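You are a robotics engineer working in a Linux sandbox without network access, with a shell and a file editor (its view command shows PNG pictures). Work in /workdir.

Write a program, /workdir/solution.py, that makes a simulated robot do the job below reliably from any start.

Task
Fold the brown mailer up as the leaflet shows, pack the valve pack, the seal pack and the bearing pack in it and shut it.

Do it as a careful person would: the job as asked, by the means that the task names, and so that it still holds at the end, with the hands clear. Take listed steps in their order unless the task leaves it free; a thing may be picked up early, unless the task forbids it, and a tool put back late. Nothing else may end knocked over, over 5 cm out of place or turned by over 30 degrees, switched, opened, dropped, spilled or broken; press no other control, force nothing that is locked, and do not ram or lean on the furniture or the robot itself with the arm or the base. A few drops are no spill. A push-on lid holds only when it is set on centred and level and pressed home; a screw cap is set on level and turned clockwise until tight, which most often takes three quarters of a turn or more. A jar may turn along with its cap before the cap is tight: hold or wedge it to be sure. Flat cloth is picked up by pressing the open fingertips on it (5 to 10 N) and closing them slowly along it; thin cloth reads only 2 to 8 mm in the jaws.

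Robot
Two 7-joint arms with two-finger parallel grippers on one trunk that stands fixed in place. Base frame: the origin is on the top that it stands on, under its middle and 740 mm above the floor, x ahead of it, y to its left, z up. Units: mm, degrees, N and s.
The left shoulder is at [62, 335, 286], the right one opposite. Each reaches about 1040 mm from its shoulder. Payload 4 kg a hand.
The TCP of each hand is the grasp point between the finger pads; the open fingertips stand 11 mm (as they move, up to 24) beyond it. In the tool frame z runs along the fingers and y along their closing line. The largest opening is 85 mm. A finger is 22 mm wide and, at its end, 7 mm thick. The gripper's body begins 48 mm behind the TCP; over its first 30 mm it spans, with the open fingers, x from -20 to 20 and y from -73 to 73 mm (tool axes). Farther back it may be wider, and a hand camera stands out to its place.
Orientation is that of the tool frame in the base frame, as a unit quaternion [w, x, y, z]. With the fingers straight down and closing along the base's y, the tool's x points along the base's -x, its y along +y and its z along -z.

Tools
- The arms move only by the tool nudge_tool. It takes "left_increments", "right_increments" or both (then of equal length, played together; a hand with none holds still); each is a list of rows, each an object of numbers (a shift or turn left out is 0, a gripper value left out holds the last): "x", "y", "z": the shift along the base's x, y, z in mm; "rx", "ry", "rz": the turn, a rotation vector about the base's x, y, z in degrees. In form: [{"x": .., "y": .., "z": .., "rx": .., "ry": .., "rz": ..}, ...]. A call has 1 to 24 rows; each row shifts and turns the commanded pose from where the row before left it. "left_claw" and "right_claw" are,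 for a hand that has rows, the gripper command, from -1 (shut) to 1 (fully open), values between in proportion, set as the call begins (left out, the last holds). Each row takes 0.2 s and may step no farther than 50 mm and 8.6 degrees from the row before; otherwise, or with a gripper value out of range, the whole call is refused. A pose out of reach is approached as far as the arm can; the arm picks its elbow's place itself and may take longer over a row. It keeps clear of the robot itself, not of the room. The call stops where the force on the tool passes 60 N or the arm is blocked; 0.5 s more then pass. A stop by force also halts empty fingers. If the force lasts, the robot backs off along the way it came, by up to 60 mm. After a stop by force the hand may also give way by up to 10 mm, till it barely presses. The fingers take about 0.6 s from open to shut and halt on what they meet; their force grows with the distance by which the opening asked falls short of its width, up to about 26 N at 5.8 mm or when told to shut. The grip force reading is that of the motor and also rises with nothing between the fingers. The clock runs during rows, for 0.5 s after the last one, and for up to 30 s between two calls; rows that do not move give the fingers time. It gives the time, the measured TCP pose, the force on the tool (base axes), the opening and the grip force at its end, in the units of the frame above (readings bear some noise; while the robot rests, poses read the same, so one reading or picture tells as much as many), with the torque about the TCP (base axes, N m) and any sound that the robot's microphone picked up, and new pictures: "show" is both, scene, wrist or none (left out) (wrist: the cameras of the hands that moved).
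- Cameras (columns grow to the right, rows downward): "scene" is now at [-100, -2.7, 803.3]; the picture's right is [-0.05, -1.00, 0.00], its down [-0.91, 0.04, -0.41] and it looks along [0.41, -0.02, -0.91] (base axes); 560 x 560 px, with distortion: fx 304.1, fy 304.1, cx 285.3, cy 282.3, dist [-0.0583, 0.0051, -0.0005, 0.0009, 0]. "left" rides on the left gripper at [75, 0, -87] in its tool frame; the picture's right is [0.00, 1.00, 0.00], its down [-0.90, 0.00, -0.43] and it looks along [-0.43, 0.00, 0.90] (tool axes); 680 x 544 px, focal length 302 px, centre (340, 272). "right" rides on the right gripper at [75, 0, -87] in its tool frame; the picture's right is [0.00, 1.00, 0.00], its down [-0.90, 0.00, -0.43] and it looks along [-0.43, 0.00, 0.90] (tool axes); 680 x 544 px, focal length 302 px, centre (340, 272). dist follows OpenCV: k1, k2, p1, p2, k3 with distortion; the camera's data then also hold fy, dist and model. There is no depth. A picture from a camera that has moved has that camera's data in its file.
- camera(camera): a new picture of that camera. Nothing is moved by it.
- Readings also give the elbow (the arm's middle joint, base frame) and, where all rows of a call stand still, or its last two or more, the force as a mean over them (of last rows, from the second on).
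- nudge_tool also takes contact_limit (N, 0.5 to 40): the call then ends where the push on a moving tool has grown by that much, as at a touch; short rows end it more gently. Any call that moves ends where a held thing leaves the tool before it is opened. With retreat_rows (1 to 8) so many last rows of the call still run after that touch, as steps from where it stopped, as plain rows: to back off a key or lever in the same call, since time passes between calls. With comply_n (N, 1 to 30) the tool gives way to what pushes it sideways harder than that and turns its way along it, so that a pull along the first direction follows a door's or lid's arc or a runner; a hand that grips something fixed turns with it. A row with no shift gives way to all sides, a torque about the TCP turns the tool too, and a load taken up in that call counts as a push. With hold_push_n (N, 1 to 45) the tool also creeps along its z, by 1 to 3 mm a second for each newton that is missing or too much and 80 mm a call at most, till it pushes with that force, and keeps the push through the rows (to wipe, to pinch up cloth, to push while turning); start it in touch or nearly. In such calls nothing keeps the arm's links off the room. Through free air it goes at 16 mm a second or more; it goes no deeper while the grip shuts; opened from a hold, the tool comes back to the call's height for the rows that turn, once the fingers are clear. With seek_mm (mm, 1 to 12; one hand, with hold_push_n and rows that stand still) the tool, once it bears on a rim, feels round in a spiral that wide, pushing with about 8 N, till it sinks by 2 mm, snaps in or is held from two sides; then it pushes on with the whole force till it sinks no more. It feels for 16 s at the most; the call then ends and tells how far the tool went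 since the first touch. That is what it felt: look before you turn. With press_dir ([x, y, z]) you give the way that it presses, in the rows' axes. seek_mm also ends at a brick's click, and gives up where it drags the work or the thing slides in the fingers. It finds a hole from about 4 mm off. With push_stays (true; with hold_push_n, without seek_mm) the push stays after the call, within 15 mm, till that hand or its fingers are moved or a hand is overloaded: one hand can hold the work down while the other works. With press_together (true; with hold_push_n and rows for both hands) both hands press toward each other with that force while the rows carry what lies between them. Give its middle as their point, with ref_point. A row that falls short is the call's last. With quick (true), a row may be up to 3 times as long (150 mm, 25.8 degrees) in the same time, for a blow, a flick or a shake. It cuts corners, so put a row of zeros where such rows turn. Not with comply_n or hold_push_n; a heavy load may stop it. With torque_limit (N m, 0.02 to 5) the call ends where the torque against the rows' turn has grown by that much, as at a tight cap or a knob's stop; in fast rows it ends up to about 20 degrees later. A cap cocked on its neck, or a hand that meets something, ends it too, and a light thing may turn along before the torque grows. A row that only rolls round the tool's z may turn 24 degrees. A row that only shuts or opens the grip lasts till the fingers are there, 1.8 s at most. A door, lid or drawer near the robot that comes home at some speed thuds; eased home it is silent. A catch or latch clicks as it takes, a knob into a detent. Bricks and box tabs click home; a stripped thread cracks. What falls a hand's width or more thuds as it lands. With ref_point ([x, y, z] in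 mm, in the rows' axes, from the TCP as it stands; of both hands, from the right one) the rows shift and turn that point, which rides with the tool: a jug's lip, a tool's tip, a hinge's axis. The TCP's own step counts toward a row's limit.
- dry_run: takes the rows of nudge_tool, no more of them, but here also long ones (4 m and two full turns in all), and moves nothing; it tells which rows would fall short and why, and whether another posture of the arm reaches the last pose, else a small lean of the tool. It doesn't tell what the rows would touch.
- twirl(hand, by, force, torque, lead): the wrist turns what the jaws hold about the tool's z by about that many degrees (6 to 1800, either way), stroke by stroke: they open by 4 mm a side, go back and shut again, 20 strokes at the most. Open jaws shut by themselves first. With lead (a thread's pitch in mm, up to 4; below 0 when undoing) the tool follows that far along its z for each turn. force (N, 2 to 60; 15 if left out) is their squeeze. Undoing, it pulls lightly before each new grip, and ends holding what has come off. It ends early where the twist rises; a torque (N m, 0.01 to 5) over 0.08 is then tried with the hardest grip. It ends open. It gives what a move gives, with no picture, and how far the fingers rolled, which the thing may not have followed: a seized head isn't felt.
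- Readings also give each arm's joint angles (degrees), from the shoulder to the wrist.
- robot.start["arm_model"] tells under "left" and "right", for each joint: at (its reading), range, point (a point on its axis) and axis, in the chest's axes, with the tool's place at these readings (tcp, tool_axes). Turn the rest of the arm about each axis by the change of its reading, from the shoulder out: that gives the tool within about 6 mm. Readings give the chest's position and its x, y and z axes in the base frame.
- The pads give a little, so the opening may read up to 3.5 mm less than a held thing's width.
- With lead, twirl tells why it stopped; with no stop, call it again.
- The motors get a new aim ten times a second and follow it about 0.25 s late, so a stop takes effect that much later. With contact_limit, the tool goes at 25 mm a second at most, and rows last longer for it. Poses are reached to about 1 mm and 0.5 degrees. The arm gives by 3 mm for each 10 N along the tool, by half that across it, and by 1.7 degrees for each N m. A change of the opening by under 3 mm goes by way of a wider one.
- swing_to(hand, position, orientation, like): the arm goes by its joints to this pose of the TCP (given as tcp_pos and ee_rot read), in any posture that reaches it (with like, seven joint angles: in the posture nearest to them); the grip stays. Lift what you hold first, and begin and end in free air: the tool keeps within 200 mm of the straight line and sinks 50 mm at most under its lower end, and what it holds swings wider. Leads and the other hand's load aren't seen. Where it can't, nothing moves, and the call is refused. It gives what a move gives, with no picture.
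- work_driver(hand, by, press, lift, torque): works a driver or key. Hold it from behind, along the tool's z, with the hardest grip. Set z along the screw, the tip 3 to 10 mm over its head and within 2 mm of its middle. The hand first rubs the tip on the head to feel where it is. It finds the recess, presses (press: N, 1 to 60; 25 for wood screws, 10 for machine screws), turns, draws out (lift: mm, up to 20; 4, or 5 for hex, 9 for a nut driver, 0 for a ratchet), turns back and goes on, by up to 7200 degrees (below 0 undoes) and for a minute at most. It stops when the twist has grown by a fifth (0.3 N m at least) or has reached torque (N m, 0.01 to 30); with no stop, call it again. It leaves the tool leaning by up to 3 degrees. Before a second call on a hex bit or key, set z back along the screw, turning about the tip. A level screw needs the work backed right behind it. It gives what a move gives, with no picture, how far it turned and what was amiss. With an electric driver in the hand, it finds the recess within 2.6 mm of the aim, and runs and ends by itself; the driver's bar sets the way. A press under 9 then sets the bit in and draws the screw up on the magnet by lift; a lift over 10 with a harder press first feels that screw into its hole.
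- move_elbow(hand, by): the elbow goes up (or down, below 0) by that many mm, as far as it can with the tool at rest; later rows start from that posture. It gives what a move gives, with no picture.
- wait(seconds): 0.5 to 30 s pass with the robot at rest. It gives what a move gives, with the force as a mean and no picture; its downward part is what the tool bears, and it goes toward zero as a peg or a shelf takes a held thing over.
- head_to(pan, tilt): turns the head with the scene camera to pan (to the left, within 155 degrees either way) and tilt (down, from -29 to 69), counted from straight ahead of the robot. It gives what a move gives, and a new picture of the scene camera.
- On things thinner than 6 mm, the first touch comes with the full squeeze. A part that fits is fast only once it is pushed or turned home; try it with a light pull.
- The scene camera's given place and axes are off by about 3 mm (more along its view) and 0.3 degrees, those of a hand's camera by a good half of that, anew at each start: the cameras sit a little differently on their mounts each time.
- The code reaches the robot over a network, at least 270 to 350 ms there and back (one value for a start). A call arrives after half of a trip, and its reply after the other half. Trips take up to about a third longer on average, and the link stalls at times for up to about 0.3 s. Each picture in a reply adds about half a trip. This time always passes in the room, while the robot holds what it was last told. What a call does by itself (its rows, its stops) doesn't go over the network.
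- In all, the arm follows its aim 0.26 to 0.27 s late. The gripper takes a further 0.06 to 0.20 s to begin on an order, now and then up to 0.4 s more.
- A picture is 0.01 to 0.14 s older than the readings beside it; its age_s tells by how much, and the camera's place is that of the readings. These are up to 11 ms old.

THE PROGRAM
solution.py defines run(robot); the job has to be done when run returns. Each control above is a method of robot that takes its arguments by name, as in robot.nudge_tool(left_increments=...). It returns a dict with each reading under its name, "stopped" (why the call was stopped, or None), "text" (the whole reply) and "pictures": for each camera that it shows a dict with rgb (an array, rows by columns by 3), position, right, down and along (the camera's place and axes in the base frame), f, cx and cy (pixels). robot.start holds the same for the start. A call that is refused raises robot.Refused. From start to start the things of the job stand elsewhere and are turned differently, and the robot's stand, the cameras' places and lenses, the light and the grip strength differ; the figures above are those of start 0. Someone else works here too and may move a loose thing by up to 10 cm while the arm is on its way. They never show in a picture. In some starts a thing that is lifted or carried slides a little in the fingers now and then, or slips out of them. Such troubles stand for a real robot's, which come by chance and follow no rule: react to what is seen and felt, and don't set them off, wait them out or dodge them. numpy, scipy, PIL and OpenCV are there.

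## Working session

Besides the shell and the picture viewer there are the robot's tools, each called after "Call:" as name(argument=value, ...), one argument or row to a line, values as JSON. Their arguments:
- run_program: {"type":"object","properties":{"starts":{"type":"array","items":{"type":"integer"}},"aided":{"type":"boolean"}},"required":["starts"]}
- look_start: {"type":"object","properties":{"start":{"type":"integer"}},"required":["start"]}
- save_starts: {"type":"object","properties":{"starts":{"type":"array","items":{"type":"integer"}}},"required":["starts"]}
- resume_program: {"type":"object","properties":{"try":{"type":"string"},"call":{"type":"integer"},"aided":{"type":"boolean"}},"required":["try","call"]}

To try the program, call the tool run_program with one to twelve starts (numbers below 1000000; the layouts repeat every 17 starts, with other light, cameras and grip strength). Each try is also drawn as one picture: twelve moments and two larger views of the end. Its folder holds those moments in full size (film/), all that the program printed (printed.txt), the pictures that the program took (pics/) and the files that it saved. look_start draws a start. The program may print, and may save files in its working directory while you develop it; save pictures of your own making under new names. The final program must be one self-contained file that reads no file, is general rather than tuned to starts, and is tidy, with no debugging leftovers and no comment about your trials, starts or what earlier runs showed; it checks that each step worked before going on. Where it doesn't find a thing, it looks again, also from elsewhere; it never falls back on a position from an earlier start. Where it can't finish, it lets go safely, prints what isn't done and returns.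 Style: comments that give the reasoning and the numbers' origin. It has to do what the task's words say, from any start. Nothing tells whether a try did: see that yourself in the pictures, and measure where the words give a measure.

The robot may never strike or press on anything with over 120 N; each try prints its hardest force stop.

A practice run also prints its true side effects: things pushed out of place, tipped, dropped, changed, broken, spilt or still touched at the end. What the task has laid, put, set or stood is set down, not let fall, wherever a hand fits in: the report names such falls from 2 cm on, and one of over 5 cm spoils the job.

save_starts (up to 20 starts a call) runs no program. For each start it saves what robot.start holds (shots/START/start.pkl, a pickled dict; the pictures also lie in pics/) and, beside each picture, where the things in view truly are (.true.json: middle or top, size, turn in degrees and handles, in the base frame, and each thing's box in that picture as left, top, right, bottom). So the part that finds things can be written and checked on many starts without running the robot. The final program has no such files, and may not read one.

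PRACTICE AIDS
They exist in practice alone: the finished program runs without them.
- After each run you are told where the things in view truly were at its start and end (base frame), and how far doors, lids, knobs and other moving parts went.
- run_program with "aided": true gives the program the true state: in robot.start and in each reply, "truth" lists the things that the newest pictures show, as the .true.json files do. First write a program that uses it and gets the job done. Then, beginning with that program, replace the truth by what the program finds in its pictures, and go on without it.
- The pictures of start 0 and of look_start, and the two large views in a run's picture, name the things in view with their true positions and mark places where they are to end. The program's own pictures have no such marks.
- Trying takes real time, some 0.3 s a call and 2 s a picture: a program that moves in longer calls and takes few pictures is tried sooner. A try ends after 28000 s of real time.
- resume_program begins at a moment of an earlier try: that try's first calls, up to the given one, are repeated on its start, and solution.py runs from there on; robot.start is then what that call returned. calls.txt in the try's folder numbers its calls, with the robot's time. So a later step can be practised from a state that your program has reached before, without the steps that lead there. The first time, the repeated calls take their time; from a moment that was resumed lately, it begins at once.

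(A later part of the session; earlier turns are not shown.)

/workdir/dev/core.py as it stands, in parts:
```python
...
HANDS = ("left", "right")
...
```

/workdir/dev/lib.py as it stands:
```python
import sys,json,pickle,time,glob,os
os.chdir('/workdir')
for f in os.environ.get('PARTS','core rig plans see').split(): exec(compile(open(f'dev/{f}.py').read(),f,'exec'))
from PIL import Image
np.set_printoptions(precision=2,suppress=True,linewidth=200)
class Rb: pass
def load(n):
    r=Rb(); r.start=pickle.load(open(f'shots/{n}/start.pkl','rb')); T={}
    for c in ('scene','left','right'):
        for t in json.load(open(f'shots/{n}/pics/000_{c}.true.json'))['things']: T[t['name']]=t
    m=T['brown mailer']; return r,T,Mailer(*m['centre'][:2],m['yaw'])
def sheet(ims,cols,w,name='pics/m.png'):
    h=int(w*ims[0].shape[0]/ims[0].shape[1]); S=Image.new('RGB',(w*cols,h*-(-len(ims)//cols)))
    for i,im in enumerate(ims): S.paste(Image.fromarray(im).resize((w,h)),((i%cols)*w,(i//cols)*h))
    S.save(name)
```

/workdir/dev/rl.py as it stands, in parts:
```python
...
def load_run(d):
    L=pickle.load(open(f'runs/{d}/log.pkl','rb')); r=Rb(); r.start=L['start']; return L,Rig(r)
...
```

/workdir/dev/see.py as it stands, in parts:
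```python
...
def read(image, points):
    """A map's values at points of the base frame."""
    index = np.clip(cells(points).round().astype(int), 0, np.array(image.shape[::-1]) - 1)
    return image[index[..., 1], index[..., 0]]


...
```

```bash
cd /workdir; cat dev/place.py dev/scene.py
```

```text
# ---------------------------------------------------------------- choosing

# The wrist's place among an arm's balls, and the height from which a pack is approached.
WRIST, HOVER = 20, 85.0
Pairing = collections.namedtuple("Pairing", "score hand plan hold", defaults=[None])
Tow = collections.namedtuple("Tow", "grip way aside")


def twist(plan, hold):
    """Cost of pushing past the holding finger: the blank turns under it at about 0.9 N m."""
    if plan.push is None:
        return 0
    lever = np.cross(plan.poses[1][0] - hold.poses[-1][0], plan.push)[2]
    return (BITE_N * lever / 220) ** 2


class Chooser:
    """Picks the plans that the arms can follow in this room, and the places on the table where they can."""

    def __init__(self, rig, room):
        self.rig, self.room = rig, room
        flat = Mailer(0, 0, 0)
        self.prising, self.tipping = prising_up(flat, "front"), tipping(flat)
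        self.grips = [Pairing(0, hand, plan) for plan in front_grips(flat.folded({"back": 76})) for hand in HANDS]

    def ranked(self, hand, plans, paths):
        """(score, plan, balls) for the plans whose stacked paths this arm can follow, best first."""
        if not plans:
            return []
        arm = self.rig.arms[hand]
        room, balls = self.rig.survey(hand, paths, plans[0].opening)
        room = np.minimum(room.min(1), 30)
        way = np.abs(arm.joints((paths[0][:, 0], paths[1][:, 0])) - arm.joints(self.rig.aim[hand])).max(1)
        score = room - [plan.cost for plan in plans] - way / 40
        return [(score[k], plans[k], balls[k]) for k in np.argsort(-score) if room[k] > 0]

    def pairings(self, step, box, held=lambda hand, hold: False, shared=slice(None)):
        """The ways in which one arm works while the other holds (through the shared part of the plan), best first."""
        # A press beyond the table's edge would tip the mailer.
        holding = [hold for hold in step.holds if self.room.table.inside(box.to_base(hold.poses[-1][0])) > 12]
        if not (step.plans and holding):
            return []
        paths, rests = placed(box, [plan.poses for plan in step.plans]), placed(box, [hold.poses[-1:] for hold in holding])
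        found = []
        for hand in HANDS:
            helps = self.ranked(OTHER[hand], holding, rests)
            if not helps:
                continue
            still = np.array([balls[0] for *_, balls in helps])
            for score, plan, balls in self.ranked(hand, step.plans, paths)[:12]:
                gaps = ball_gap(still, balls[shared][::-2])
                # Crossed wrists can trap each other between the card and the post.
                crossed = (still[:, WRIST, 1] - balls[shared][:, WRIST, 1].mean()) * (1 if hand == "left" else -1)
                options = [Pairing(score + own - 30 + min(g - 25, 0) + 12 * held(OTHER[hand], hold) - twist(plan, hold)
                                   - max(c + 30, 0) / 6, hand, plan, hold)
                           for (own, hold, _), g, c in zip(helps, gaps, crossed) if g > 2]
                found += sorted(options, key=lambda option: -option.score)[:1]
        return sorted(found, key=lambda option: -option.score)

    def card_gap(self, states):
        """Least distance from the card to the fixed things. Flat, it slides under the post and the arms' feet."""
        points = np.vstack([state.to_base(state.points()[::5]) for state in states])
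        raised = points[points[:, 2] > 15]
        feet = cdist(raised[:, :2], [arm.shoulder[:2] for arm in self.rig.arms.values()]) - 55
        return min(self.room.gap(points).min(), post_gap(raised).min(initial=99), feet.min(initial=99))

    def can_slide(self, way):
        """Whether the card stays well on the table and keeps clear, or as clear as it starts."""
        return (all(self.room.table.inside(state.to_base(MIDDLE)) > 25 for state in way)
                and self.card_gap(way[1:]) > min(self.card_gap(way[:1]) - 1, 8))

    def work_places(self):
        """Places for the folding, easiest first, as a rehearsal finds; the search grows less choosy as it goes on.

        Both arms reach all sides best with the lid toward the robot, 345 mm out."""
        steps = list(rehearsal())
        shapes, found = [box for box, _ in steps[::4]], []
        pressed = [(u, v, 0) for u in (-FLOOR_U, FLOOR_U) for v in (-20, FLOOR_V)]
        places = sorted(itertools.product(range(285, 426, 20), range(-320, 321, 40), range(42, 139, 12)),
                        key=lambda place: np.linalg.norm(np.subtract(place, (345, 0, 90)) * (2, 1, 3)))
        places = (place for place in places if self.room.table.inside(Mailer(*place).to_base(pressed)).min() > 0
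                  and self.card_gap([shape.moved(*place) for shape in shapes]) > 8)
        least = 250
        for count, place in enumerate(places):
            loss = 0
            for k, (box, step) in enumerate(steps):
                loss += min((max(20 - way.score, 0) ** 2 / 20 for way in self.pairings(step, box.moved(*place))), default=np.inf)
                if loss > least:
                    steps.insert(0, steps.pop(k))
                    break
            else:
                least = loss
                found.insert(0, Mailer(*place))
            if least < 12 + count / 5:
                break
        return found

    def tips(self, box):
        """Pairings for tipping the floor here; the holding hand leaves when the floor stands upright."""
        held = slice(2 + len(LEFT_OFF), 2 + len(LEFT_OFF) + len(TIP_UP))
        return [way for way in self.pairings(self.tipping, box, shared=held) if way.score > 0]

    def tipping_places(self, work):
        """Places for tipping the floor and their scores, nearest first: the lid, rising with it, has to miss the post."""
        states = tipping_states(work)[-7:]
        places = [Mailer(*work.to_base((u, v, 0))[:2], work.yaw + spin)
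                  for u in range(-280, 281, 35) for v in range(-90, 121, 15) for spin in range(-75, 76, 15)]
        for box in sorted(places, key=lambda box: apart(box, work)):
            way = [state.moved(box.x, box.y, box.yaw) for state in states]
            if (self.room.table.inside(box.to_base([(-FLOOR_U, 50, 0), (FLOOR_U, 50, 0)])).min() > 10
                    and self.card_gap(way[1:3]) > 10 and self.card_gap(way) > 10
                    and (tips := self.tips(box)) and self.tow(way[-1], work, self.grips)):
                yield box, tips[0].score

    def places(self, box):
        """Where to do the folding and where to tip the floor: the easier and the shorter the ways, the better."""
        for work in self.work_places():
            options = []
            for tip, score in self.tipping_places(work):
                options.append((min(score, 14) - apart(tip, work) / 25 - apart(tip, box) / 100, tip))
                if score >= 14 or len(options) > 15:
                    break
            if options:
                return work, max(options, key=lambda option: option[0])[1]
        raise Trouble("there is no room to work on the mailer")

    def tow(self, box, goal, grips):
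        """The first way found of drawing the blank to the goal by its front wall with one of these grips."""
        bows = [(0, 0)] + [far * heading(deg)[:2] for far in (50, 110) for deg in range(0, 360, 45)]
        for bow, long_way in itertools.product(bows, (False, True)[:1 + (abs(wrap(goal.yaw - box.yaw)) > 140)]):
            way, options = towed(box.folded({"front": CARRIED}), goal, bow, long_way), []
            for grip in grips if self.can_slide(way) else []:
                approach, carrying, *leaving = grip.plan.poses[:2 + len(LEFT_OFF)]
                path = [box.place(approach), *(state.place(carrying) for state in way), *map(goal.place, leaving)]
                for score, _, balls in self.ranked(grip.hand, [grip.plan], tuple(part[None] for part in stack(path))):
                    options.append((score + grip.score, score, grip, balls))
            for _, score, grip, balls in sorted(options, key=lambda option: -option[0]):
                aside = self.rig.parked(OTHER[grip.hand], balls)
                if aside and score > 0:
                    return Tow(grip, way, aside)

    def hauls(self, box, tip, work):
        """Tows to try in turn. On the way to the tipping place, grips that also serve there come first."""
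        for grips in [self.grips] if tip is None else [self.tips(tip), self.grips if apart(box, tip) > 20 else []]:
            grips = list(grips)
            for _ in range(4):
                tow = grips and self.tow(box, tip or work, grips)
                if not tow:
                    break
                yield tow
                grips = [grip for grip in grips if grip is not tow.grip]

    def direct_way(self, box, goal):
        """The states of a tow to the goal, if the front wall is up or can be prised up here."""
        if box.folds["front"] < 40:
            lifted = [box.folded({"front": a}) for a in (40, 80, 115)]
            if self.card_gap(lifted) < min(self.card_gap([box]) - 1, 4) or not self.pairings(self.prising, box):
                return None
        tow = self.tow(box, goal, self.grips)
        return tow and tow.way

    def swing(self, box, goal):
        """(pivot, angle, states) for a turn of the flat blank after which it can be towed, or at least lies nearer."""
        pivots = [(u, v) for u in (-80, 0, 80) for v in (-40, 30, 100, 170, 235)] + [(u, 0) for u in (-205, -145, 145, 205)]
        turns = []
        for pivot, sense in itertools.product(pivots, (1, -1)):
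            way = [box]
            for angle in range(10 * sense, 151 * sense, 10 * sense):
                way = way + [swung(box, pivot, angle)]
                if not self.can_slide([box, way[-1]]):
                    break
                turns.append((pivot, angle, way))
        nearer = None
        for pivot, angle, way in sorted(turns, key=lambda item: apart(item[2][-1], goal))[:150]:
            onward = self.direct_way(way[-1], goal)
            if (onward or not nearer) and any(option.score > 0 for option in self.pairings(swinging(box, pivot, angle), box)):
                if onward:
                    return pivot, angle, way + onward
                nearer = pivot, angle, way
        return nearer

    def carries(self, pack, targets, box):
        """(hand, grasp, target) for the ways of moving a pack to one of these poses, best first."""
        walls, options = box.to_base(box.points(without=["floor"])), []
        targets = [(rank, (place, axes @ turn(W, spin))) for rank, (place, axes) in enumerate(targets) for spin in (0, 180)]
        for hand, grasp, (rank, target) in itertools.product(HANDS, grasps(pack), targets):
            take, down = within(pack.pose(), grasp.poses[0]), within(target, grasp.poses[0])
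            paths = [stack([shifted(pose, HOVER * W), pose]) for pose in (take, down)]
            room = min(self.rig.survey(hand, path, grasp.opening)[0].min() for path in paths)
            if room > 0 and hand_gap(down, grasp.jaws[0] + 10, walls) > -1 and hand_gap(take, grasp.opening, walls) > -1:
                joints = [self.rig.arms[hand].joints(pose) for pose in (take, down)]
                options.append((min(room, 30) - grasp.cost - abs(joints[0] - joints[1]).max() / 20 - rank, hand, grasp, target))
        return [option[1:] for option in sorted(options, key=lambda option: -option[0])]

    def spare_places(self, pack, taken):
        """Poses on the table, well clear of the taken cells, where a hand can grip the pack upright: near it, and rather in front."""
        places = MAP[::8, ::8].reshape(-1, 2)
        places = places[(self.room.table.inside(places) > 70) & (read(cv2.distanceTransform(1 - taken, cv2.DIST_L2, 5), places) * CELL > 60)]
        found = []
        for x, y in sorted(places, key=lambda place: np.hypot(*(place - pack[:2])) + max(120 - place[0], 0)):
            for hand, arm in self.rig.arms.items():
                out = unit((x, y, 0) - arm.shoulder * (1, 1, 0))
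                pose = np.array([x, y, 0]), frame(W, out)
                if self.rig.survey(hand, stack([put(pose[0] + w * W, frame(-W, out)) for w in (90, 8)]), 70)[0].min() > 25:
                    found.append(pose)
            if len(found) > 9:
                break
        return found


def apart(one, other):
    """How far the floor's farthest corner is from where it is in the other state."""
    corners = CORNERS * (FLOOR_U, FLOOR_V, 0)
    return np.linalg.norm(one.to_base(corners) - other.to_base(corners), axis=1).max()


def swept_by(states, mm):
    """The cells of the map within so many mm of the card in these states."""
    return grown(painted([face for state in states for face in state.faces()[::2]]), round(mm / CELL)).astype(np.uint8)


def placed(box, paths):
    """Paths of equal length in the mailer frame as stacked poses in the base frame."""
    return box.place(tuple(map(np.array, zip(*map(stack, paths)))))


# --------------------------------------------------------------- the scene

# A pack counts as found from SURE on. A fit is poor if more than STRAY of its outline shows no card.
SURE, STRAY = 0.5, 0.06
# Degrees by which a fold may be off: of a panel that was just worked on, and of one that is locked in.
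MOVED, LOCKED = 15.0, 1.5


class Scene:
    """What is known of the room, the mailer and the packs that lie about, and the looks that keep it true."""

    def __init__(self, rig):
        self.rig, self.eyes = rig, Eyes(rig)
        self.room, self.box, self.packs = None, None, {}
        self.doubts = {}

    def cloud(self, without=None):
        """Points on all that a hand could brush."""
        return np.vstack([self.box.to_base(self.box.points()), *(pack.points() for name, pack in self.packs.items() if name != without)])

    def head_view(self, pan, tilt=60):
        return self.eyes.view("scene", self.rig.turn_head(pan, tilt))

    def head_to(self, point):
        """The head turns about an axis 160 mm behind the origin, 800 mm up."""
        x, y = point[0] + 160, point[1]
        return self.head_view(np.degrees(np.arctan2(y, x)), min(np.degrees(np.arctan2(800, np.hypot(x, y) - 60)), 68))

    def panorama(self):
        return [self.head_view(pan) for pan in (-125, -60, 125, 60, 0)]

    def survey(self):
        rig, eyes = self.rig, self.eyes
        views = [eyes.view(camera, rig.robot.start["pictures"][camera]) for camera in CAMERA_NAMES]
        for hand in HANDS:
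            rig.take_posture(hand, 25)
        for _ in range(2):
            views += self.panorama()
            table = find_table([view for view in views if view.camera == "scene"])
            self.box = table and find_blank(views, table)
            if self.box:
                break
            # The arms may hide it: they go straight up, and all cameras look again.
            rig.play({hand: [shifted(rig.aim[hand], 120 * W)] for hand in HANDS})
            views += [eyes.view(hand) for hand in HANDS]
        else:
            raise Trouble("the mailer is not in sight")
        eyes.learn_colours(views, self.box)
        fit = eyes.fit(views, self.box, {}, 8)
        eyes.adopt(fit)
        self.box, self.room = fit.box, Room([view for view in views if view.camera == "scene"], table, fit.box)
        rig.obstacles.append(lambda points: self.room.gap(points))
        # From where they wait, the arms hide other parts of the table.
        self.park()
        views += [self.head_to(foot) for foot, *_ in self.room.leaflets if foot[0] > 0] + [eyes.view(hand) for hand in HANDS]
        self.room = Room([view for view in views if view.camera == "scene"], table, self.box)
        self.find_packs(PACK_SIZES, itertools.chain([views], self.tour()))

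    def park(self, hands=HANDS):
        return self.rig.go({hand: pose for hand in hands if (pose := self.rig.parked(hand))}, self.cloud())

    def expect(self, folds, doubt=MOVED):
        """Take these creases to be folded about so till the next look. Those that were never bent stay flat."""
        self.box = self.box.folded(folds)
        self.doubts |= {name: doubt for name, angle in folds.items() if angle}

    def look(self):
        """Find the mailer's place and folds anew, starting from what is expected."""
        eyes = self.eyes
        views = [self.head_to(self.box.origin), *map(eyes.view, HANDS)]
        fit = self.fitted(views, self.box, 5)
        if fit.stray > STRAY:
            # It has slid, or someone has moved it.
            fit = min(fit, self.fitted(views, climbed(views, self.box, (48, 24, 12, 6, 3)), 6), key=lambda fit: fit.stray)
        elif fit.edges > 150 and not any(self.box.folds["top", s] for s in (1, -1)):
            eyes.adopt(fit)
        # Card creeps, and what stays hidden stays in doubt.
        self.doubts |= {name: np.hypot(fit.spread[name], 3.5) for name, doubt in self.doubts.items()
                        if doubt > LOCKED and fit.spread[name] < 3.3}
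        self.box = fit.box
        return self.box

    def fitted(self, views, guess, far):
        """The better of two fits: from the guess, and from the folds that a sweep of each doubtful panel finds."""
        other = guess
        for name in PANELS:
            if self.doubts.get(name, 0) > MOVED / 2:
                other = swept(views, other, name)
        guesses = [guess, other][:1 + (max(abs(other.folds[name] - guess.folds[name]) for name in PANELS) > 10)]
        # An ear is mostly seen against other card, where its outline tells less than the way it was folded does.
        loose = {name: min(doubt, 4) if name in EARS else doubt for name, doubt in self.doubts.items()}
        fits = [self.eyes.fit(views, box, loose, far) for box in guesses]
        return max(fits, key=lambda fit: agreement(views, fit.box))

    def tour(self):
        """Views from ever new places: each hand looks into the box, if that stands, and down all round its arm's foot."""
        places = [(hand, self.rig.overhead(hand, bearing, 380, 240)) for bearing in (0, 65, -50, 130) for hand in HANDS]
        if self.box.folds["top", 1] > 75:
            inside = [(hand, self.box.place(((0, 0, 130), frame(-W, side)))) for hand in HANDS for side in (U, -U, -V)]
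            places.insert(0, max(inside, key=lambda item: self.rig.survey(item[0], stack(item[1:]), 85)[0][0]))
        for hand, pose in places:
            if self.rig.go({hand: pose}, self.cloud()):
                yield [self.eyes.view(hand), self.head_to(pose[0])]

    def search(self, name, last=None):
        """A pack, looked for from where the hands are and then from elsewhere; it may have been moved or have tumbled."""
        rig = self.rig
        near = last[:2] if last else min((rig.pose(hand)[0] for hand in HANDS), key=lambda place: place[2])
        views = [*map(self.eyes.view, HANDS), self.head_to(near)]
        pack, odds = fit_pack(views, name, [last[:2]], tumbled=last.size != PACK_SIZES[name]) if last else (None, 0)
        if odds > SURE:
            self.packs[name] = pack
        else:
            self.find_packs([name], itertools.chain([views], self.tour()), tumbled=True)
        return self.packs.get(name)

    def find_packs(self, names, looks, tumbled=False):
        """Go on looking till each of these packs has been seen well; failing that, the best sight of it counts."""
        sure = dict.fromkeys(names, 0)
        for name in names:
            self.packs.pop(name, None)
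        for views in looks:
            seeds = pack_seeds(views, self.room.open)
            for name in [name for name in names if sure[name] < SURE]:
                pack, odds = fit_pack(views, name, seeds, tumbled=tumbled)
                if pack and odds > sure[name]:
                    self.packs[name], sure[name] = pack, odds
            if min(sure.values()) >= SURE:
                return
```

```bash
cd /workdir; cat dev/dbg.py dev/q2.py dev/q5.py dev/rl.py; tail -n 75 runs/049_start4/log.txt | cut -c1-260
```

```text
# ---- development helpers (not part of the final program)
import pickle, time, traceback, copy
np.set_printoptions(precision=1,suppress=True,linewidth=250)
MOCK=globals().get('MOCK',False)
OVERRIDE=globals().get('OVERRIDE',False)
NAMES={'front wall':'front','back wall':'back','lid':'lid','tuck flap':'tuck'}
for _s,_n in ((1,'right'),(-1,'left')):
    for _a,_b in (('front ear','front ear'),('back ear','back ear'),('outer wall','outer'),('wall top','top'),('inner wall','inner'),('lid wing','wing')): NAMES[f'{_n} {_a}']=(_b,_s)
def short(n): return n if isinstance(n,str) else ''.join(w[0] for w in n[0].split())+'+-'[n[1]<0]
class D: log=None; truth={}; fresh=set(); job=None; looks=[]; calls=0; brief=[]; seen={}; replies=[]; snaps={}
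def say(*a,brief=False):
    line=' '.join(map(str,a))
    if D.log: D.log.write(line+'\n'); D.log.flush()
    if brief: D.brief.append(line)
def now(): return f"[{D.calls} {D.job.rig.reply['time_s']:.0f}s]"
class Rec:
    def __init__(s,r): s.r=r; s.start=r.start; s.Refused=r.Refused; s.note(r.start)
    def note(s,x):
        if x.get('pictures'):
            for t in x.get('truth') or []:
                n=t['name'].replace('brown mailer ',''); D.truth[n]=t; D.fresh.add(n)
    def __getattr__(s,n):
        def f(**k):
            x=getattr(s.r,n)(**k); D.calls+=1; s.note(x)
            if not MOCK: D.replies.append((D.calls,n,k,{a:({c:{i:j for i,j in p.items() if i!='rgb'} for c,p in b.items()} if a=='pictures' and b else b) for a,b in x.items() if a!='arm_model'}))
            return x
        return f
def true_box(old):
    m=D.truth.get('brown mailer') if 'brown mailer' in D.fresh else None
    folds={NAMES[n]:t['now'] for n,t in D.truth.items() if n in NAMES and n in D.fresh}
    return (Mailer(*m['centre'][:2],m['yaw'],old.folds|folds) if m else old.folded(folds)),folds,m
def pack_box(b): return (b.x,b.y,b.yaw,dict(b.folds))
def tilt_of(p):
    a=p[1]; c=a[:,0]; return f"lean({np.degrees(np.arctan2(-a[0,2],-a[2,2])):.0f},{np.degrees(np.arcsin(np.clip(-a[1,2],-1,1))):.0f},{'+-'[int(c[np.abs(c[:2]).argmax()]<0)]}{'uv'[np.abs(c[:2]).argmax()]})@{(p[0]+a@END).round()}"
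def wrapm(cls,name):
    def deco(f):
        old=getattr(cls,name); setattr(cls,name,lambda s,*a,**k: f(old,s,*a,**k))
    return deco
FITS=[]
@wrapm(Eyes,'fit')
def _(old,s,*a,**k):
    f=old(s,*a,**k); FITS.append(f); return f
@wrapm(Scene,'look')
def _(old,s,*a,**k):
    if MOCK: return old(s,*a,**k)
    D.fresh=set(); del FITS[:]; c=D.calls; t=time.process_time()
    rec=dict(call=c,guess=pack_box(s.box),doubts=dict(s.doubts),mounts=s.eyes.mounts,doubt=s.eyes.doubt,levels=dict(s.eyes.levels))
    g=s.box; box=old(s,*a,**k); fit=next((f for f in FITS if f.box is box),FITS[-1]); T,folds,m=true_box(box)
    rec|=dict(fit=pack_box(box),true=pack_box(T),known=list(folds),floor=bool(m)); D.looks.append(rec)
    line=f"  look{now()} ({box.x:.0f},{box.y:.0f},{box.yaw:.0f}) shift {apart(g,box):.0f} edges {fit.edges} stray {fit.stray:.3f} n{len(FITS)} cpu {time.process_time()-t:.1f}"
    ch={n:a for n,a in box.folds.items() if abs(a-D.seen.get(n,0))>2.5 or rec['doubts'].get(n,0)>7}; D.seen|=ch
    line+=' '+' '.join(f"{short(n)}={a:.0f}"+(f"~{fit.spread[n]:.0f}" if fit.spread.get(n,0)>2.5 else '') for n,a in ch.items())
    if D.truth:
        bad={n:a for n,a in folds.items() if abs(a-box.folds[n])>3.5}
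        line+=(f" | err {apart(T,box):.1f}"+(f" tilt {m['tilt']:.0f}" if m['tilt']>2 else '') if m else ' | nofloor')+''.join(f" {short(n)}:{box.folds[n]:.0f}/{a:.0f}" for n,a in bad.items())
        if OVERRIDE:
            big={n:a for n,a in bad.items() if abs(a-box.folds[n])>9 and n[0]!='top' or n[0]=='top' and abs(a-box.folds[n])>25}
            if big or apart(T,box)>7:
                s.box=box=T.folded({n:0 for n in PANELS if n not in s.doubts and abs(T.folds[n])<6}); line+=' OVERRIDE'; D.brief.append(f'OVR{D.calls}')
    say(line); return box
@wrapm(Rig,'play')
def _(old,s,paths,*a,**k):
    r=old(s,paths,*a,**k); m=D.job.scene.box
    if m and not MOCK:
        extra=[l[:90] for l in s.reply['text'].split('\n') if any(w in l for w in ('sound','hear','click','reach','itself','crack'))]+[str(s.reply['stopped'])[:110]]*bool(s.reply['stopped'])
        say('   ',now(),*[f"{h[0]}{m.from_base(s.point(h,(0,0,reach(s.opening[h])))).round()} F{s.force(h)@m.axes} w{s.width(h)}" for h in paths],*extra)
    return r
@wrapm(Job,'approach')
def _(old,s,step):
    try: w=old(s,step)
    except Trouble as e:
        say('  approach failed:',e,len(step.plans),len(step.holds),[(round(p.score),p.hand) for p in s.chooser.pairings(step,s.scene.box)][:8]); raise
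    say(f"  way{now()} {w.score:.0f}",w.hand,tilt_of(w.plan.poses[0]),'hold',tilt_of(w.hold.poses[-1])); return w
@wrapm(Chooser,'places')
def _(old,s,box):
    t=time.process_time(); w,p=old(s,box); say('places',*[np.round([b.x,b.y,b.yaw]) for b in (box,w,p)],'cpu',round(time.process_time()-t)); return w,p
def pack_line(s,name):
    p=s.packs.get(name); t=D.truth.get(name) if name in D.fresh else None
    return f"{name} {p and np.round(p[:3])} {p and p.size} true {t and np.round([*t['centre'],t['yaw']])}"
@wrapm(Scene,'search')
def _(old,s,name,*a):
    D.fresh=set(); c=D.calls; r=old(s,name,*a); say('  search',now(),D.calls-c,pack_line(s,name)); return r
@wrapm(Job,'reach_over')
def _(old,s,*a):
    h,g,t=r=old(s,*a); say('  grasp',h,g.jaws,tilt_of(g.poses[0]),'to',t[0].round()); return r
@wrapm(Rig,'route')
def _(old,s,goals,*a):
    t=time.process_time(); r=old(s,goals,*a); t=time.process_time()-t
    if r is None:
        for h,p in goals.items():
            o=s.survey(OTHER[h],stack([s.pose(OTHER[h])]),0)[1]; say('   margins',h,s.margins(h,stack([s.pose(h)]),s.opening[h],o,a[0]),s.margins(h,stack([p]),s.opening[h],o,a[0]))
    if r is None or t>4: say('  route','FAILED' if r is None else 'slow',round(t),{h:p[0].round() for h,p in goals.items()})
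    return r
@wrapm(Scene,'survey')
def _(old,s):
    old(s)
    for n in PACK_SIZES: say(' ',pack_line(s,n))
    if not MOCK: pickle.dump(dict(table=vars(s.room.table),room={k:v for k,v in vars(s.room).items() if k!='table'},box=(s.box.x,s.box.y,s.box.yaw),packs={n:tuple(p) for n,p in s.packs.items()},reply={k:v for k,v in s.rig.reply.items() if k!='pictures'}),open('scene.pkl','wb'))
def action(name):
    @wrapm(Job,name)
    def _(old,s,*a):
        label=' '.join([name]+[getattr(x,'__name__',None) or (short(x) if isinstance(x,(str,tuple)) and name not in('drag','tip_floor') else str(x) if isinstance(x,int) else '') for x in a]).strip()
        if name=='tip_floor': say('  tip',round(a[0].score),a[0].hand,tilt_of(a[0].plan.poses[1]),'hold',tilt_of(a[0].hold.poses[-1]))
        say(label,now()); D.brief.append(label.replace(' pack','').replace(' ','_'))
        try: return old(s,*a)
        except Trouble as e: say('  !!',type(e).__name__,e,now()); D.brief.append(f'!!({str(e)[:50]})@{D.calls}'); raise
for _n in 'swing prise haul drag tip_floor overfold fold_ear bend roll carry fold_wing shut'.split(): action(_n)
@wrapm(Rig,'raise_elbow')
def _(old,s,h):
    c,t=D.calls,s.reply['time_s']; off=lambda: np.linalg.norm(s.arms[h].elbow(s.arms[h].joints(s.pose(h)))-s.reply[h+'_elbow']); a=off(); p=s.pose(h)
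    old(s,h)
    if D.calls>c or a>60: say('    elbow',now(),h,round(a),'->',round(off()),f"{s.reply['time_s']-t:.1f}s tool {gap(p,s.pose(h))[0]:.1f}",s.reply['stopped'] or '')
def snap(j):
    sc,r=j.scene,j.rig
    if MOCK or not sc.box: return
    D.snaps[D.calls]=dict(box=pack_box(sc.box),doubts=dict(sc.doubts),packs={n:tuple(p) for n,p in sc.packs.items()},eyes=(sc.eyes.mounts,sc.eyes.doubt,dict(sc.eyes.levels)),
        rig={k:copy.deepcopy(getattr(r,k)) for k in 'aim opening pressing gripping laden'.split()},hold=j.hold and tuple(j.hold),reply={k:v for k,v in r.reply.items() if k!='pictures'})
    D.snaps['taken']=j.taken
for _n in ('attempt','pack'):
    @wrapm(Job,_n)
    def _(old,s,*a):
        snap(s); return old(s,*a)
def restore(robot,folder,call):
    L=pickle.load(open(f'/workdir/runs/{folder}/log.pkl','rb')); d=L['snaps'][call]; S=pickle.load(open(f'/workdir/runs/{folder}/scene.pkl','rb')); pickle.dump(S,open('scene.pkl','wb'))
    robot.start=L['start']; D.calls=call
    j=Job(robot); sc,r=j.scene,j.rig; vars(r).update(d['rig']); r.reply=d['reply']; j.hold=d['hold'] and Plan(*d['hold']); j.taken=L['snaps']['taken']
    sc.room=Room.__new__(Room); vars(sc.room).update(S['room']); sc.room.table=Rectangle.__new__(Rectangle); vars(sc.room.table).update(S['table']); r.obstacles.append(lambda p: sc.room.gap(p))
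    sc.box=Mailer(*d['box']); sc.doubts=d['doubts']; sc.packs={n:Pack(*p) for n,p in d['packs'].items()}; sc.eyes.mounts,sc.eyes.doubt,sc.eyes.levels=d['eyes']; j.chooser=Chooser(r,sc.room)
    return j
def resumed(robot):
    j=restore(robot,*RESUME[:2])
    try: RESUME[2](j)
    except Trouble as e: print('Stopped',e)
    j.finish()
_run=resumed if 'RESUME' in globals() else run
_init=Job.__init__
def _keep(s,r): _init(s,r); D.job=s
Job.__init__=_keep
def run(robot):
    D.log=open(globals().get('LOG','log.txt'),'w'); t=time.process_time()
    try: _run(Rec(robot))
    except Exception: say(traceback.format_exc()); print(traceback.format_exc()[-900:])
    finally:
        if not MOCK: pickle.dump(dict(looks=D.looks,replies=D.replies,snaps=D.snaps,start={k:v for k,v in D.job.rig.robot.start.items() if k!='pictures'}),open('log.pkl','wb'))
        print(' '.join(D.brief[-globals().get('TAIL',8):]),now(),'cpu',round(time.process_time()-t))
exec(open('/workdir/dev/rl.py').read())
np.set_printoptions(precision=1,suppress=True,linewidth=200)
def show(d,a,b,hand=None):
    L,rig=load_run(d); looks=L['looks']
    for c,n,k,x in L['replies']:
        if a<=c<=b and n=='nudge_tool':
            lk=[l for l in looks if l['call']<c][-1]; T=Mailer(*lk['true']); rig.reply=x
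            for h in HANDS:
                if h+'_increments' in k and hand in (None,h):
                    inc=np.array([[r[q] for q in 'xyz'] for r in k[h+'_increments']]).sum(0)@T.axes
                    p=rig.pose(h); c4=T.from_base(p[0]+(END+FINGERTIP[:4])@p[1].T)
                    print(d[-2:],c,h[0],len(k[h+'_increments']),'cmd',inc,'tip',c4.mean(0),'low',c4[:,2].min().round(1),'F',rig.force(h)@T.axes,'T',np.array(x[h+'_torque'])@T.axes*1000//10, 'stop' if x['stopped'] else '')
if __name__=='__main__': show(sys.argv[1],int(sys.argv[2]),int(sys.argv[3]),*sys.argv[4:])
exec(open('/workdir/dev/rl.py').read())
np.set_printoptions(precision=1,suppress=True,linewidth=200)
d,a,b,h=sys.argv[1:5]
L,rig=load_run(d); looks=L['looks']
for c,n,k,x in L['replies']:
    if int(a)<=c<=int(b) and n!='camera':
        lk=[l for l in looks if l['call']<c][-1]; T=Mailer(*lk['true']); rig.reply=x
        print(c,n[:5],[q[0] for q in k if 'incr' in q],round(x['time_s']),'tip',T.from_base(rig.point(h,END)),'F',rig.force(h)@T.axes,'T',np.array(x[h+'_torque'])@T.axes*10,np.array(x[h+'_joint angles']).round(),(x['stopped'] or '')[:0])
exec(open('/workdir/dev/lib2.py').read())
def load_run(d):
    L=pickle.load(open(f'runs/{d}/log.pkl','rb')); r=Rb(); r.start=L['start']; return L,Rig(r)
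def texts(L,*calls):
    for c,n,k,x in L['replies']:
        if c in calls: print(c,n,{a:(len(b) if isinstance(b,list) else b) for a,b in k.items()},x['stopped'],'\n',x['text'][:420])
    [271 542s] l[46. 20.  7.] F[ 0.1 -0.2 -0.7] w0.0
    [272 548s] l[-20. 304. 238.] F[ 0.4 -0.2 -1.2] w66.1 r[-141.  -96.  260.] F[ 0.6  0.3 -1.3] w25.0
    [273 549s] l[-133.  211.  100.] F[-0.7 -0.5  0.2] w66.1
  search [276 552s] 3 valve pack [ 141. -209.   18.] (85, 40, 20) true [ 141. -209.   10. -161.]
  grasp left (40,) lean(-0,-0,+u)@[0. 0. 7.] to [ 362. -147.   10.]
    [277 554s] l[-132.  214.   41.] F[-0.1 -0.4 -0.8] w66.1
    [278 556s] l[-132.  213.   12.] F[0.4 0.  0. ] w66.1
    [279 558s] l[-132.  213.    6.] F[ 0.4 -0.3 -0.5] w40.0
    [280 560s] l[-133.  215.   92.] F[ 0.6  0.6 -0.2] w40.0
    [281 566s] l[-44.  15. 306.] F[-0.9 -0.6 -0.6] w40.0
    [282 568s] l[-55.  -3. 102.] F[ 0.5 -0.2 -0.4] w40.0
  look[285 570s] (363,-90,86) shift 1 edges 335 stray 0.182 n2 cpu 1.4 front=85 fe+=86 | err 2.6 t+:90/79 i+:90/100
    [286 574s] l[-54.  -2.  84.] F[ 0.1 -0.2 -0.4] w40.0
    [287 578s] l[-53.  -2.  15.] F[-0.1 -0.3  1. ] w40.0 stopped in row 16 (left hand): the force on the tool changed by as much as was asked; the commanded pose now l
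    [288 580s] l[-44.  -3. 104.] F[-0.5 -0.5 -0.3] w49.7
carry seal pack berths [288 580s]
    [289 587s] l[-192.  150.  322.] F[0.1 0.  0.8] w71.1 r[-370. -100.  269.] F[0.3 0.4 0.4] w25.0
    elbow [290 589s] left 61 -> 43 1.5s tool 0.8 
    elbow [291 590s] right 70 -> 45 1.7s tool 0.2 
    [292 594s] l[-276.  141.   97.] F[0.2 0.5 0.1] w71.1
    elbow [293 596s] left 62 -> 43 1.5s tool 0.4 
  search [296 598s] 3 seal pack [ 201. -358.   64.] (60, 45, 17) true [ 201. -358.    9. -116.]
  grasp left (45,) lean(30,-0,-u)@[-1.  0.  5.] to [370. -34.  11.]
    [297 600s] l[-277.  139.   39.] F[-0.5  0.1  0.3] w71.1
    [298 602s] l[-277.  139.   12.] F[-0.5 -0.8 -0.6] w71.1
    [299 604s] l[-281.  141.    5.] F[-0.7  0.2  1.7] w44.4
    [300 606s] l[-281.  140.   89.] F[-0.4  0.5 -0.1] w44.4
    [301 611s] l[56. -4. 99.] F[ 0.   0.  -0.2] w44.4
  look[304 613s] (363,-89,86) shift 1 edges 300 stray 0.166 n2 cpu 1.6 back=87 | err 3.5 fe+:86/90 t+:90/79 i+:90/100
    [305 617s] l[54. -1. 82.] F[-0.3 -1.  -0.5] w44.4
    [306 621s] l[53. -1. 16.] F[-0.5  0.1  2.1] w44.4 stopped in row 16 (left hand): the force on the tool changed by as much as was asked; the commanded pose now l
    [307 623s] l[ 45. -18.  99.] F[ 1.   0.2 -0.6] w55.0
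carry bearing pack berths [307 623s]
    [308 628s] l[452.   7.  97.] F[-0.3  1.2  0. ] w61.1 r[-145.  -95.  267.] F[-0.   0.7 -0.1] w25.0
    elbow [309 630s] left 69 -> 58 1.3s tool 0.9 
    [310 633s] l[505. 182.  95.] F[0.8 0.4 0.7] w61.1
    elbow [311 635s] left 137 -> 41 2.2s tool 0.3 
  search [314 638s] 3 bearing pack [213. 424.  68.] (75, 35, 17) true [ 213.  423.    9. -112.]
  grasp left (35,) lean(30,-0,+u)@[-1.  0.  6.] to [366. -90.   3.]
    [315 640s] l[505. 185.  37.] F[-1.   0.1  0.3] w61.1
    [316 642s] l[505. 182.  10.] F[ 0.3 -0.9 -0.1] w61.1
    [317 644s] l[502. 183.   5.] F[-1.   0.4  0.4] w34.7
    [318 645s] l[502. 183.  91.] F[-0.2 -0.2 -0.2] w34.7
    [319 650s] l[ -3.  -3. 136.] F[ 0.1 -0.7 -0.6] w34.7
    [320 652s] l[-2. -5. 94.] F[ 0.6 -0.5 -0.6] w34.7
  look[323 654s] (363,-90,86) shift 1 edges 396 stray 0.156 n2 cpu 1.4  | err 2.4 t-:90/86 fe+:85/90 t+:90/79 i+:90/100
    [324 658s] l[-1. -1. 77.] F[ 0.2  0.6 -2.1] w34.7
    [325 662s] l[-1. -1.  8.] F[-0.7 -0.2  0.4] w34.7 stopped in row 16 (left hand): the force on the tool changed by as much as was asked; the commanded pose now l
    [326 664s] l[ -4. -14.  93.] F[-1.   0.4  0.4] w45.4
fold_wing 1 [326 664s]
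    [327 672s] l[190.  29. 280.] F[-0.1  0.7  0.2] w0.0 r[ -0.  77. 268.] F[ 0.9  0.7 -0.7] w30.0
    [328 673s] l[129. 115. 151.] F[-0.8  0.3  0. ] w0.0
  way[328 673s] 26 left lean(15,-12,+u)@[128. 114. 152.] hold lean(0,2,+u)@[  0.  76. 217.]
  look[331 675s] (363,-90,86) shift 2 edges 692 stray 0.212 n2 cpu 1.5  | err 2.0 t-:90/86 fe+:86/90 t+:90/79 i+:90/100
    [332 679s] r[  0.  76. 218.] F[0.4 0.1 0.2] w30.0
    [333 681s] r[ -0.  76. 217.] F[0.1 0.7 0.2] w2.7
    [334 683s] r[ -0.  75. 217.] F[-2.7 -0.1 10.1] w2.7
  look[337 684s] (363,-90,86) shift 1 edges 454 stray 0.214 n2 cpu 1.4 be+=87~4 | err 2.4 t+:90/79 i+:90/100
    [338 689s] l[ 67.  42. 155.] F[ 1.1 -1.  -1. ] w0.0
    [339 691s] l[ 66.  53. 156.] F[-0.8 -1.9 -0.2] w0.0
    [341 703s] l[129.  43. 157.] F[ 0.2  0.4 -1. ] w0.0
  look[344 705s] (363,-90,86) shift 1 edges 488 stray 0.228 n3 cpu 2.5 w+=97~3 | err 2.7 t-:90/86 fe+:86/90 t+:90/79 i+:90/100
fold_wing -1 [344 705s]
    [345 712s] r[ -1.  80. 261.] F[ 0.3 -0.2 -0.8] w38.0
    [346 716s] r[-130.  116.  149.] F[0.7 3.  4.8] w3.2 l[  1.  78. 270.] F[-1.   0.1  0.2] w29.9
  way[346 716s] 26 right lean(-15,-12,+u)@[-128.  113.  153.] hold lean(0,2,+u)@[  0.  75. 217.]
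  look[349 717s] (372,-192,114) shift 148 edges 29 stray 0.298 n2 cpu 1.8  | err 120.4 tilt 38 t-:90/86 t+:90/79 lid:0/-12 tuck:0/65
    [350 727s] r[-131.  101.  153.] F[-0.6  0.4  1.3] w3.2 l[ 54.  56. 273.] F[-0.5  0.3  0.4] w29.9
    [351 732s] l[ -1.  83. 266.] F[0.7 0.1 0.2] w29.9
    elbow [352 733s] left 66 -> 48 1.6s tool 0.6 
  way[352 733s] 24 right lean(-15,-0,-v)@[-132.  104.  152.] hold lean(0,3,-u)@[  0.  79. 217.]
  look[355 735s] (504,-415,113) shift 260 edges 29 stray 0.286 n2 cpu 2.0  | err 271.6 tilt 38 t-:90/86 t+:90/79 lid:0/-10 tuck:0/64
  approach failed: the arms find no way to work together 80 50 []
  !! Trouble the arms find no way to work together [355 735s]
    [356 744s] l[ 623. -208.  267.] F[-0.1 -0.2  0.1] w29.9 r[182. -19. 266.] F[-0.3  0.7 -1.3] w2.7
```

```bash
cd /workdir; sed -n '/^prise i+/,$p' runs/049_start12/log.txt | cut -c1-230 | head -60; grep -n "def hand_gap" -B45 -A45 dev/core.py
```

```text
prise i+ [152 328s]
    [153 333s] l[47. -9. 10.] F[ 0.   0.4 -0.7] w0.0
    [154 338s] l[233.  -4.  95.] F[-0.7 -0.4 -0.9] w0.0 r[-46.  -9.  14.] F[-0.4 -0.3  0.1] w0.4
    elbow [155 340s] left 73 -> 49 1.4s tool 0.5 
    [156 341s] l[257.   8.  15.] F[1.  0.3 0.3] w0.0
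    elbow [157 343s] left 67 -> 61 1.3s tool 0.9 
  way[157 343s] 24 left lean(-0,-15,-u)@[257.   7.  15.] hold lean(-0,-0,-v)@[-45. -10.   4.]
  look[160 344s] (345,1,90) shift 0 edges 592 stray 0.027 n1 cpu 1.1 front=72 fe-=79~4 be-=78~4 | err 2.2 back:65/71
    [161 347s] r[-44. -10.   4.] F[-0.8  0.1  0.8] w0.4
    [162 349s] r[-44. -10.   2.] F[-5.7  7.1 38.1] w0.4
  look[165 351s] (345,1,90) shift 0 edges 578 stray 0.021 n1 cpu 1.2 fe+=75 fe-=79~4 be-=77~4 | err 2.3 back:65/71
    [166 354s] l[256.   8.   3.] F[ 0.4 -0.3  0.7] w0.0
    [167 356s] l[250.   7.   3.] F[ 1.5  0.5 -0.5] w0.0 stopped in row 7 (left hand): the force on the tool changed by as much as was asked; the commanded pose now li
    [168 358s] l[249.   7.   1.] F[15.7  0.2  3.6] w0.0
    [169 362s] l[166.   7.  56.] F[ 2.2 -0.2  1.6] w0.0
    [170 363s] l[188.   7.  70.] F[0.8 0.1 0. ] w0.0
  look[173 365s] (346,0,90) shift 1 edges 543 stray 0.024 n2 cpu 1.9 i+=88 fe-=79~4 be-=77~4 | err 1.4 i+:88/80 t+:0/6 o+:0/6 back:65/71
bend outer_lifting 1 [173 365s]
    [174 370s] r[-45.  -9.   9.] F[-0.1 -0.4  0.5] w0.4
    [176 378s] l[181. -13.  77.] F[-0.3 -0.9 -0.1] w29.8 r[-46.  21.  19.] F[-1.2  1.1 -0.1] w0.4
    elbow [177 380s] left 128 -> 53 1.9s tool 0.3 
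  way[177 380s] 19 left lean(2,-15,-v)@[180. -13.  78.] hold lean(-22,-0,-u)@[-45.  20.   8.]
  look[180 381s] (344,0,90) shift 2 edges 489 stray 0.036 n2 cpu 1.7 fe-=63~4 be-=53~4 | err 12.5 fe-:63/76 be-:53/80 i+:88/50 back:65/71
    [181 385s] r[-45.  20.   8.] F[-0.8  0.1 -1.1] w0.4
    [182 387s] r[-44.  20.   6.] F[-6.4  2.2 36.9] w0.4
  look[185 388s] (344,1,90) shift 0 edges 480 stray 0.052 n1 cpu 1.0 fe-=63~4 be-=53~4 | err 12.8 fe-:63/76 be-:53/80 i+:89/50 back:65/71
    [186 392s] l[180.   1.  30.] F[-0.4 -0.4  0.3] w29.8
    [187 394s] l[178.   1.  30.] F[-0.2 -0.3 -0.1] w0.0
  !! Slip the fingers missed the card [187 394s]
    [188 395s] l[180. -11.  75.] F[-0.4  0.1  0.3] w37.9
  look[191 397s] (344,-12,90) shift 13 edges 582 stray 0.069 n4 cpu 4.3 o+=0 i+=36 fe-=63~4 be-=53~4 | err 1.3 fe-:63/76 be-:53/80 back:65/71
bend outer_lifting 1 [191 397s]
  approach failed: the arms find no way to work together 0 120 []
  !! Trouble the arms find no way to work together [191 397s]
    [192 404s] r[-36.  20.  17.] F[-0.9  1.7  0.1] w0.4
    [193 408s] l[ 253. -105.  268.] F[-0.6  0.2  0.5] w37.9 r[-228. -106.  266.] F[ 0.8 -0.4  0.2] w0.4
236-
237-
238-# ---------------------------------------------------------------- the robot
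239-
240-PAD_X, PAD_T = 11.0, 7.0
241-
242-
243-def reach(opening):
244-    """How far the fingertips stand beyond the TCP: the pads ride on a 57.5 mm link."""
245-    return np.sqrt(57.5 ** 2 - (opening / 2 - 5.5) ** 2) - 33.3
246-
247-
248-END = reach(0) * W
249-
250-
251-@functools.lru_cache
252-def hand_boxes(opening):
253-    """The hand as boxes (middles, half sizes) in the tool frame, measured in pictures of it."""
254-    y, z, out = opening / 2, reach(opening), opening / 85
255-    boxes = [(-20, 20, -42, 42, -104, -48), (-38, 38, -38, 38, -160, -103), (-57, -30, -20, 20, -121, -83),
256-             (62, 101, -22, 22, -117, -80), (35, 85, -46, 46, -175, -135), (35, 70, -8, 8, -128, -100),
257-             (-43, 43, -43, 43, -330, -160)]
258-    for x, y0, y1, z0, z1 in [(PAD_X, y, y + PAD_T, z - 37, z), (PAD_X, y, y + 13, z - 40, z - 6),
259-                              (14, y, y + 22, z - 44, z - 25), (15, y, y + 33, z - 58, z - 42),
260-                              (20, y * 0.6, 48 + 28 * out, z - 76, z - 58),
261-                              (20, 0, 64 + 10 * out, -78 - 15 * out, z - 76)]:
262-        boxes += [(-x, x, y0, y1, z0, z1), (-x, x, -y1, -y0, z0, z1)]
263-    boxes = np.array(boxes, float)
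264-    return (boxes[:, ::2] + boxes[:, 1::2]) / 2, (boxes[:, 1::2] - boxes[:, ::2]) / 2
265-
266-
267-CORNERS = np.array(list(itertools.product((-1, 1), repeat=3)), float)
268-
269-
270-def hand_corners(pose, opening, spare=0.0):
271-    middles, halves = hand_boxes(opening)
272-    corners = (middles[:, None] + (halves[:, None] + spare) * CORNERS).reshape(-1, 3)
273-    return corners @ np.swapaxes(pose[1], -1, -2) + pose[0][..., None, :]
274-
275-
276-def near_hand(pose, points):
277-    local = (points - pose[0]) @ pose[1]
278-    return local[(np.abs(local - (20, 0, -150)) < (105, 100, 200)).all(1)]
279-
280-
281:def hand_gap(pose, opening, points):
282-    """Least distance from the hand to the points, up to 25."""
283-    middles, halves = hand_boxes(opening)
284-    beyond = np.abs(near_hand(pose, points)[:, None] - middles) - halves
285-    return (np.linalg.norm(np.maximum(beyond, 0), axis=2) + np.minimum(beyond.max(2), 0)).min(initial=25.0)
286-
287-
288-def hand_overlap(pose, opening, points, way):
289-    """How far the hand has to go along a way to be clear of the points that are in it or just ahead."""
290-    middles, halves = hand_boxes(opening)
291-    way = -way @ pose[1] + 1e-9
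292-    offset = middles - near_hand(pose, points)[:, None]
293-    enter = ((offset - halves * np.sign(way)) / way).max(2)
294-    leave = ((offset + halves * np.sign(way)) / way).min(2)
295-    return leave[enter < np.minimum(leave, 20)].max(initial=0.0)
296-
297-
298-class Arm:
299-    """One arm as a shoulder, elbow and wrist with the elbow kept up; good to a few degrees.
300-
301-    Its methods take one pose or arrays of them."""
302-
303-    def __init__(self, start, hand):
304-        model = start["arm_model"][hand]
305-        chest, origin = np.array(start["chest axes"]).T, np.array(start["chest position"])
306-        point = np.array(model["point"]) @ chest.T + origin
307-        self.shoulder = np.array([*point[0, :2], point[1, 2]])
308-        self.upper = np.linalg.norm(point[3] - point[1])
309-        self.fore = np.linalg.norm(point[5] - point[3])
310-        self.tool = np.linalg.norm(np.array(model["tcp"]) - model["point"][5])
311-        self.limits = np.array(model["range"], float)
312-        # The two arms are mirror images, so their roll joints count opposite ways.
313-        sense = np.sign(model["axis"][0][2])
314-        self.signs = np.array([sense, 1, -sense, 1, -sense, 1, -sense])
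315-
316-    def joints(self, pose):
317-        """Joint angles for a TCP pose; out of reach, those of the straight arm."""
318-        place, axes = pose
319-        way = place - self.tool * axes[..., 2] - self.shoulder
320-        far = np.linalg.norm(way, axis=-1)
321-        bend = np.arccos(np.clip((far ** 2 - self.upper ** 2 - self.fore ** 2) / (2 * self.upper * self.fore), -1, 1))
322-        swing = np.arctan2(way[..., 1], way[..., 0])
323-        lean = np.arccos(way[..., 2] / far) - np.arctan2(self.fore * np.sin(bend), self.upper + self.fore * np.cos(bend))
324-        x, y, z = np.moveaxis(axes, -2, 0)
325-        s, c, sf, cf = (f(a)[..., None] for a in (swing, lean + bend) for f in (np.sin, np.cos))
326-        under, across, along = cf * (c * x + s * y) - sf * z, c * y - s * x, sf * (c * x + s * y) + cf * z
```

```bash
cd /workdir
cat > dev/q6.py <<'E'
exec(open('/workdir/dev/rl.py').read())
np.set_printoptions(precision=2,suppress=True,linewidth=200)
P=[];allr=[]
for d in sys.argv[1:]:
    L,rig=load_run(d)
    for h in HANDS:
        prev=None; last=None
        for c,n,k,x in L['replies']:
            if n in('camera',): continue
            pos=np.array(x[h+'_tcp_pos']); free=np.linalg.norm(x[h+'_contact_force'])<2
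            if n=='nudge_tool' and h+'_increments' in k:
                inc=np.array([[r[q] for q in 'xyz'] for r in k[h+'_increments']]).sum(0)
                if prev is not None and free and not x['stopped'] and 'hold_push_n' not in k:
                    r=pos-prev-inc; allr.append((np.linalg.norm(inc),*r))
                    if last is not None and np.linalg.norm(inc)<120: P.append((*last,*r))
                    last=r
                else: last=None
            elif n in('move_elbow','swing_to'): last=None
            prev=pos if free else None
P=np.array(P); P=P[abs(P).max(1)<6]; allr=np.array(allr)
print(len(P),'std',P.std(0),'corr',[np.corrcoef(P[:,i],P[:,i+3])[0,1].round(2) for i in range(3)])
for a,b in ((0,1),(1,20),(20,60),(60,150),(150,2000)):
    s=allr[(allr[:,0]>=a)&(allr[:,0]<b)][:,1:]; s=s[abs(s).max(1)<6]; print(a,b,len(s),s.mean(0),s.std(0))
E
python3 dev/q6.py 049_start4 049_start12 049_start10 049_start16 049_start1 049_start5 048_start12 048_start4; cat dev/v4.py; sed -n 1,235p dev/core.py | grep -n "^def \|^class \|    def \|^[A-Z_, ]* = " | cut -c1-170
```

```text
207 std [0.79 0.87 0.82 0.66 0.74 0.7 ] corr [np.float64(-0.29), np.float64(-0.36), np.float64(-0.3)]
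0 1 21 [-0.03 -0.19  0.17] [0.28 0.4  0.42]
1 20 141 [-0.02  0.04 -0.03] [0.57 0.58 0.6 ]
20 60 63 [ 0.05  0.12 -0.08] [0.82 0.71 0.86]
60 150 110 [-0.07 -0.07  0.04] [0.88 1.02 0.99]
150 2000 117 [-0.05 -0.07 -0.  ] [1.02 1.06 1.1 ]
exec(open('/workdir/dev/lib.py').read())
ims=[]
for n in (0,2,3,5,8,9,13,16):
    r,T,M=load(n); rig=Rig(r); eyes=Eyes(rig)
    for name in ('seal pack','bearing pack'):
      for c in CAMERA_NAMES:
        v=eyes.view(c,r.start['pictures'][c]); q=v.project(np.array(T[name]['centre'],float)) if name in T else [0,0]
        if 30<q[0]<v.rgb.shape[1]-30 and 30<q[1]<v.rgb.shape[0]-30 and not v.robot[int(q[1]),int(q[0])]:
            k=20 if c=='scene' else 30; w=slice(int(q[1])-k,int(q[1])+k),slice(int(q[0])-k,int(q[0])+k)
            cl=np.zeros_like(v.rgb); cl[v.table]=(0,140,0); cl[v.card]=(150,80,0); cl[v.yellow]=(255,255,0); cl[likeness(v,'bearing pack')[1]]=(0,0,255); cl[v.hidden]=(255,0,255)
            ims+=[v.rgb[w].copy(),cl[w].copy()]
            if name=='seal pack':
                i=np.unravel_index(v.blue[w].argmin(),v.blue[w].shape); print(n,c,v.rgb[w][i],v.blue[w][i].round(2),v.green[w][i].round(2))
sheet(ims,12,120)
13:HANDS = ("left", "right")
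14:OTHER = {"left": "right", "right": "left"}
15:U, V, W = np.eye(3)
20:def sin(deg):
24:def cos(deg):
28:def unit(v):
33:def turn(axis, deg):
40:def frame(z, x):
47:def heading(deg):
51:def wrap(deg):
55:def between(a, b, t):
61:def shifted(pose, shift):
65:def drawn(pose, mm):
70:def stack(poses):
74:def gap(a, b):
80:def refine(poses, mm, deg):
96:CARD = 3.0
97:HINGE_W = CARD / 2
98:FLOOR_U, FLOOR_V = 108.0, 66.5
99:WALL_U, FRONT_V, BACK_V = 105.3, 129.5, 129.2
100:OUTER_U, TOP_U, INNER_U = 171.7, 178.0, 239.0
101:LID_U, LID_V, WING_U, TUCK_V = 97.0, 259.0, 150.7, 315.5
104:def mirrored(half):
108:def make_panels():
140:def fill(outline, pitch):
151:def rim(outline, pitch):
158:PANELS = make_panels()
159:PANEL_POINTS = {name: fill(panel[3], 10) for name, panel in PANELS.items()}
160:PANEL_RIMS = {name: rim(panel[3], 6) for name, panel in PANELS.items()}
163:def line_of(name):
168:class Mailer:
171:    def __init__(self, x, y, yaw, folds=None):
178:    def folded(self, folds):
181:    def moved(self, x, y, yaw):
186:    def panel(self, name):
195:    def on(self, name, flat):
199:    def carry(self, name, pose):
203:    def to_base(self, points):
206:    def from_base(self, points):
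209:    def place(self, pose):
213:    def local(self, pose):
216:    def points(self, without=()):
219:    def faces(self):
224:    def rims(self):
232:    def crease(self, name):
```

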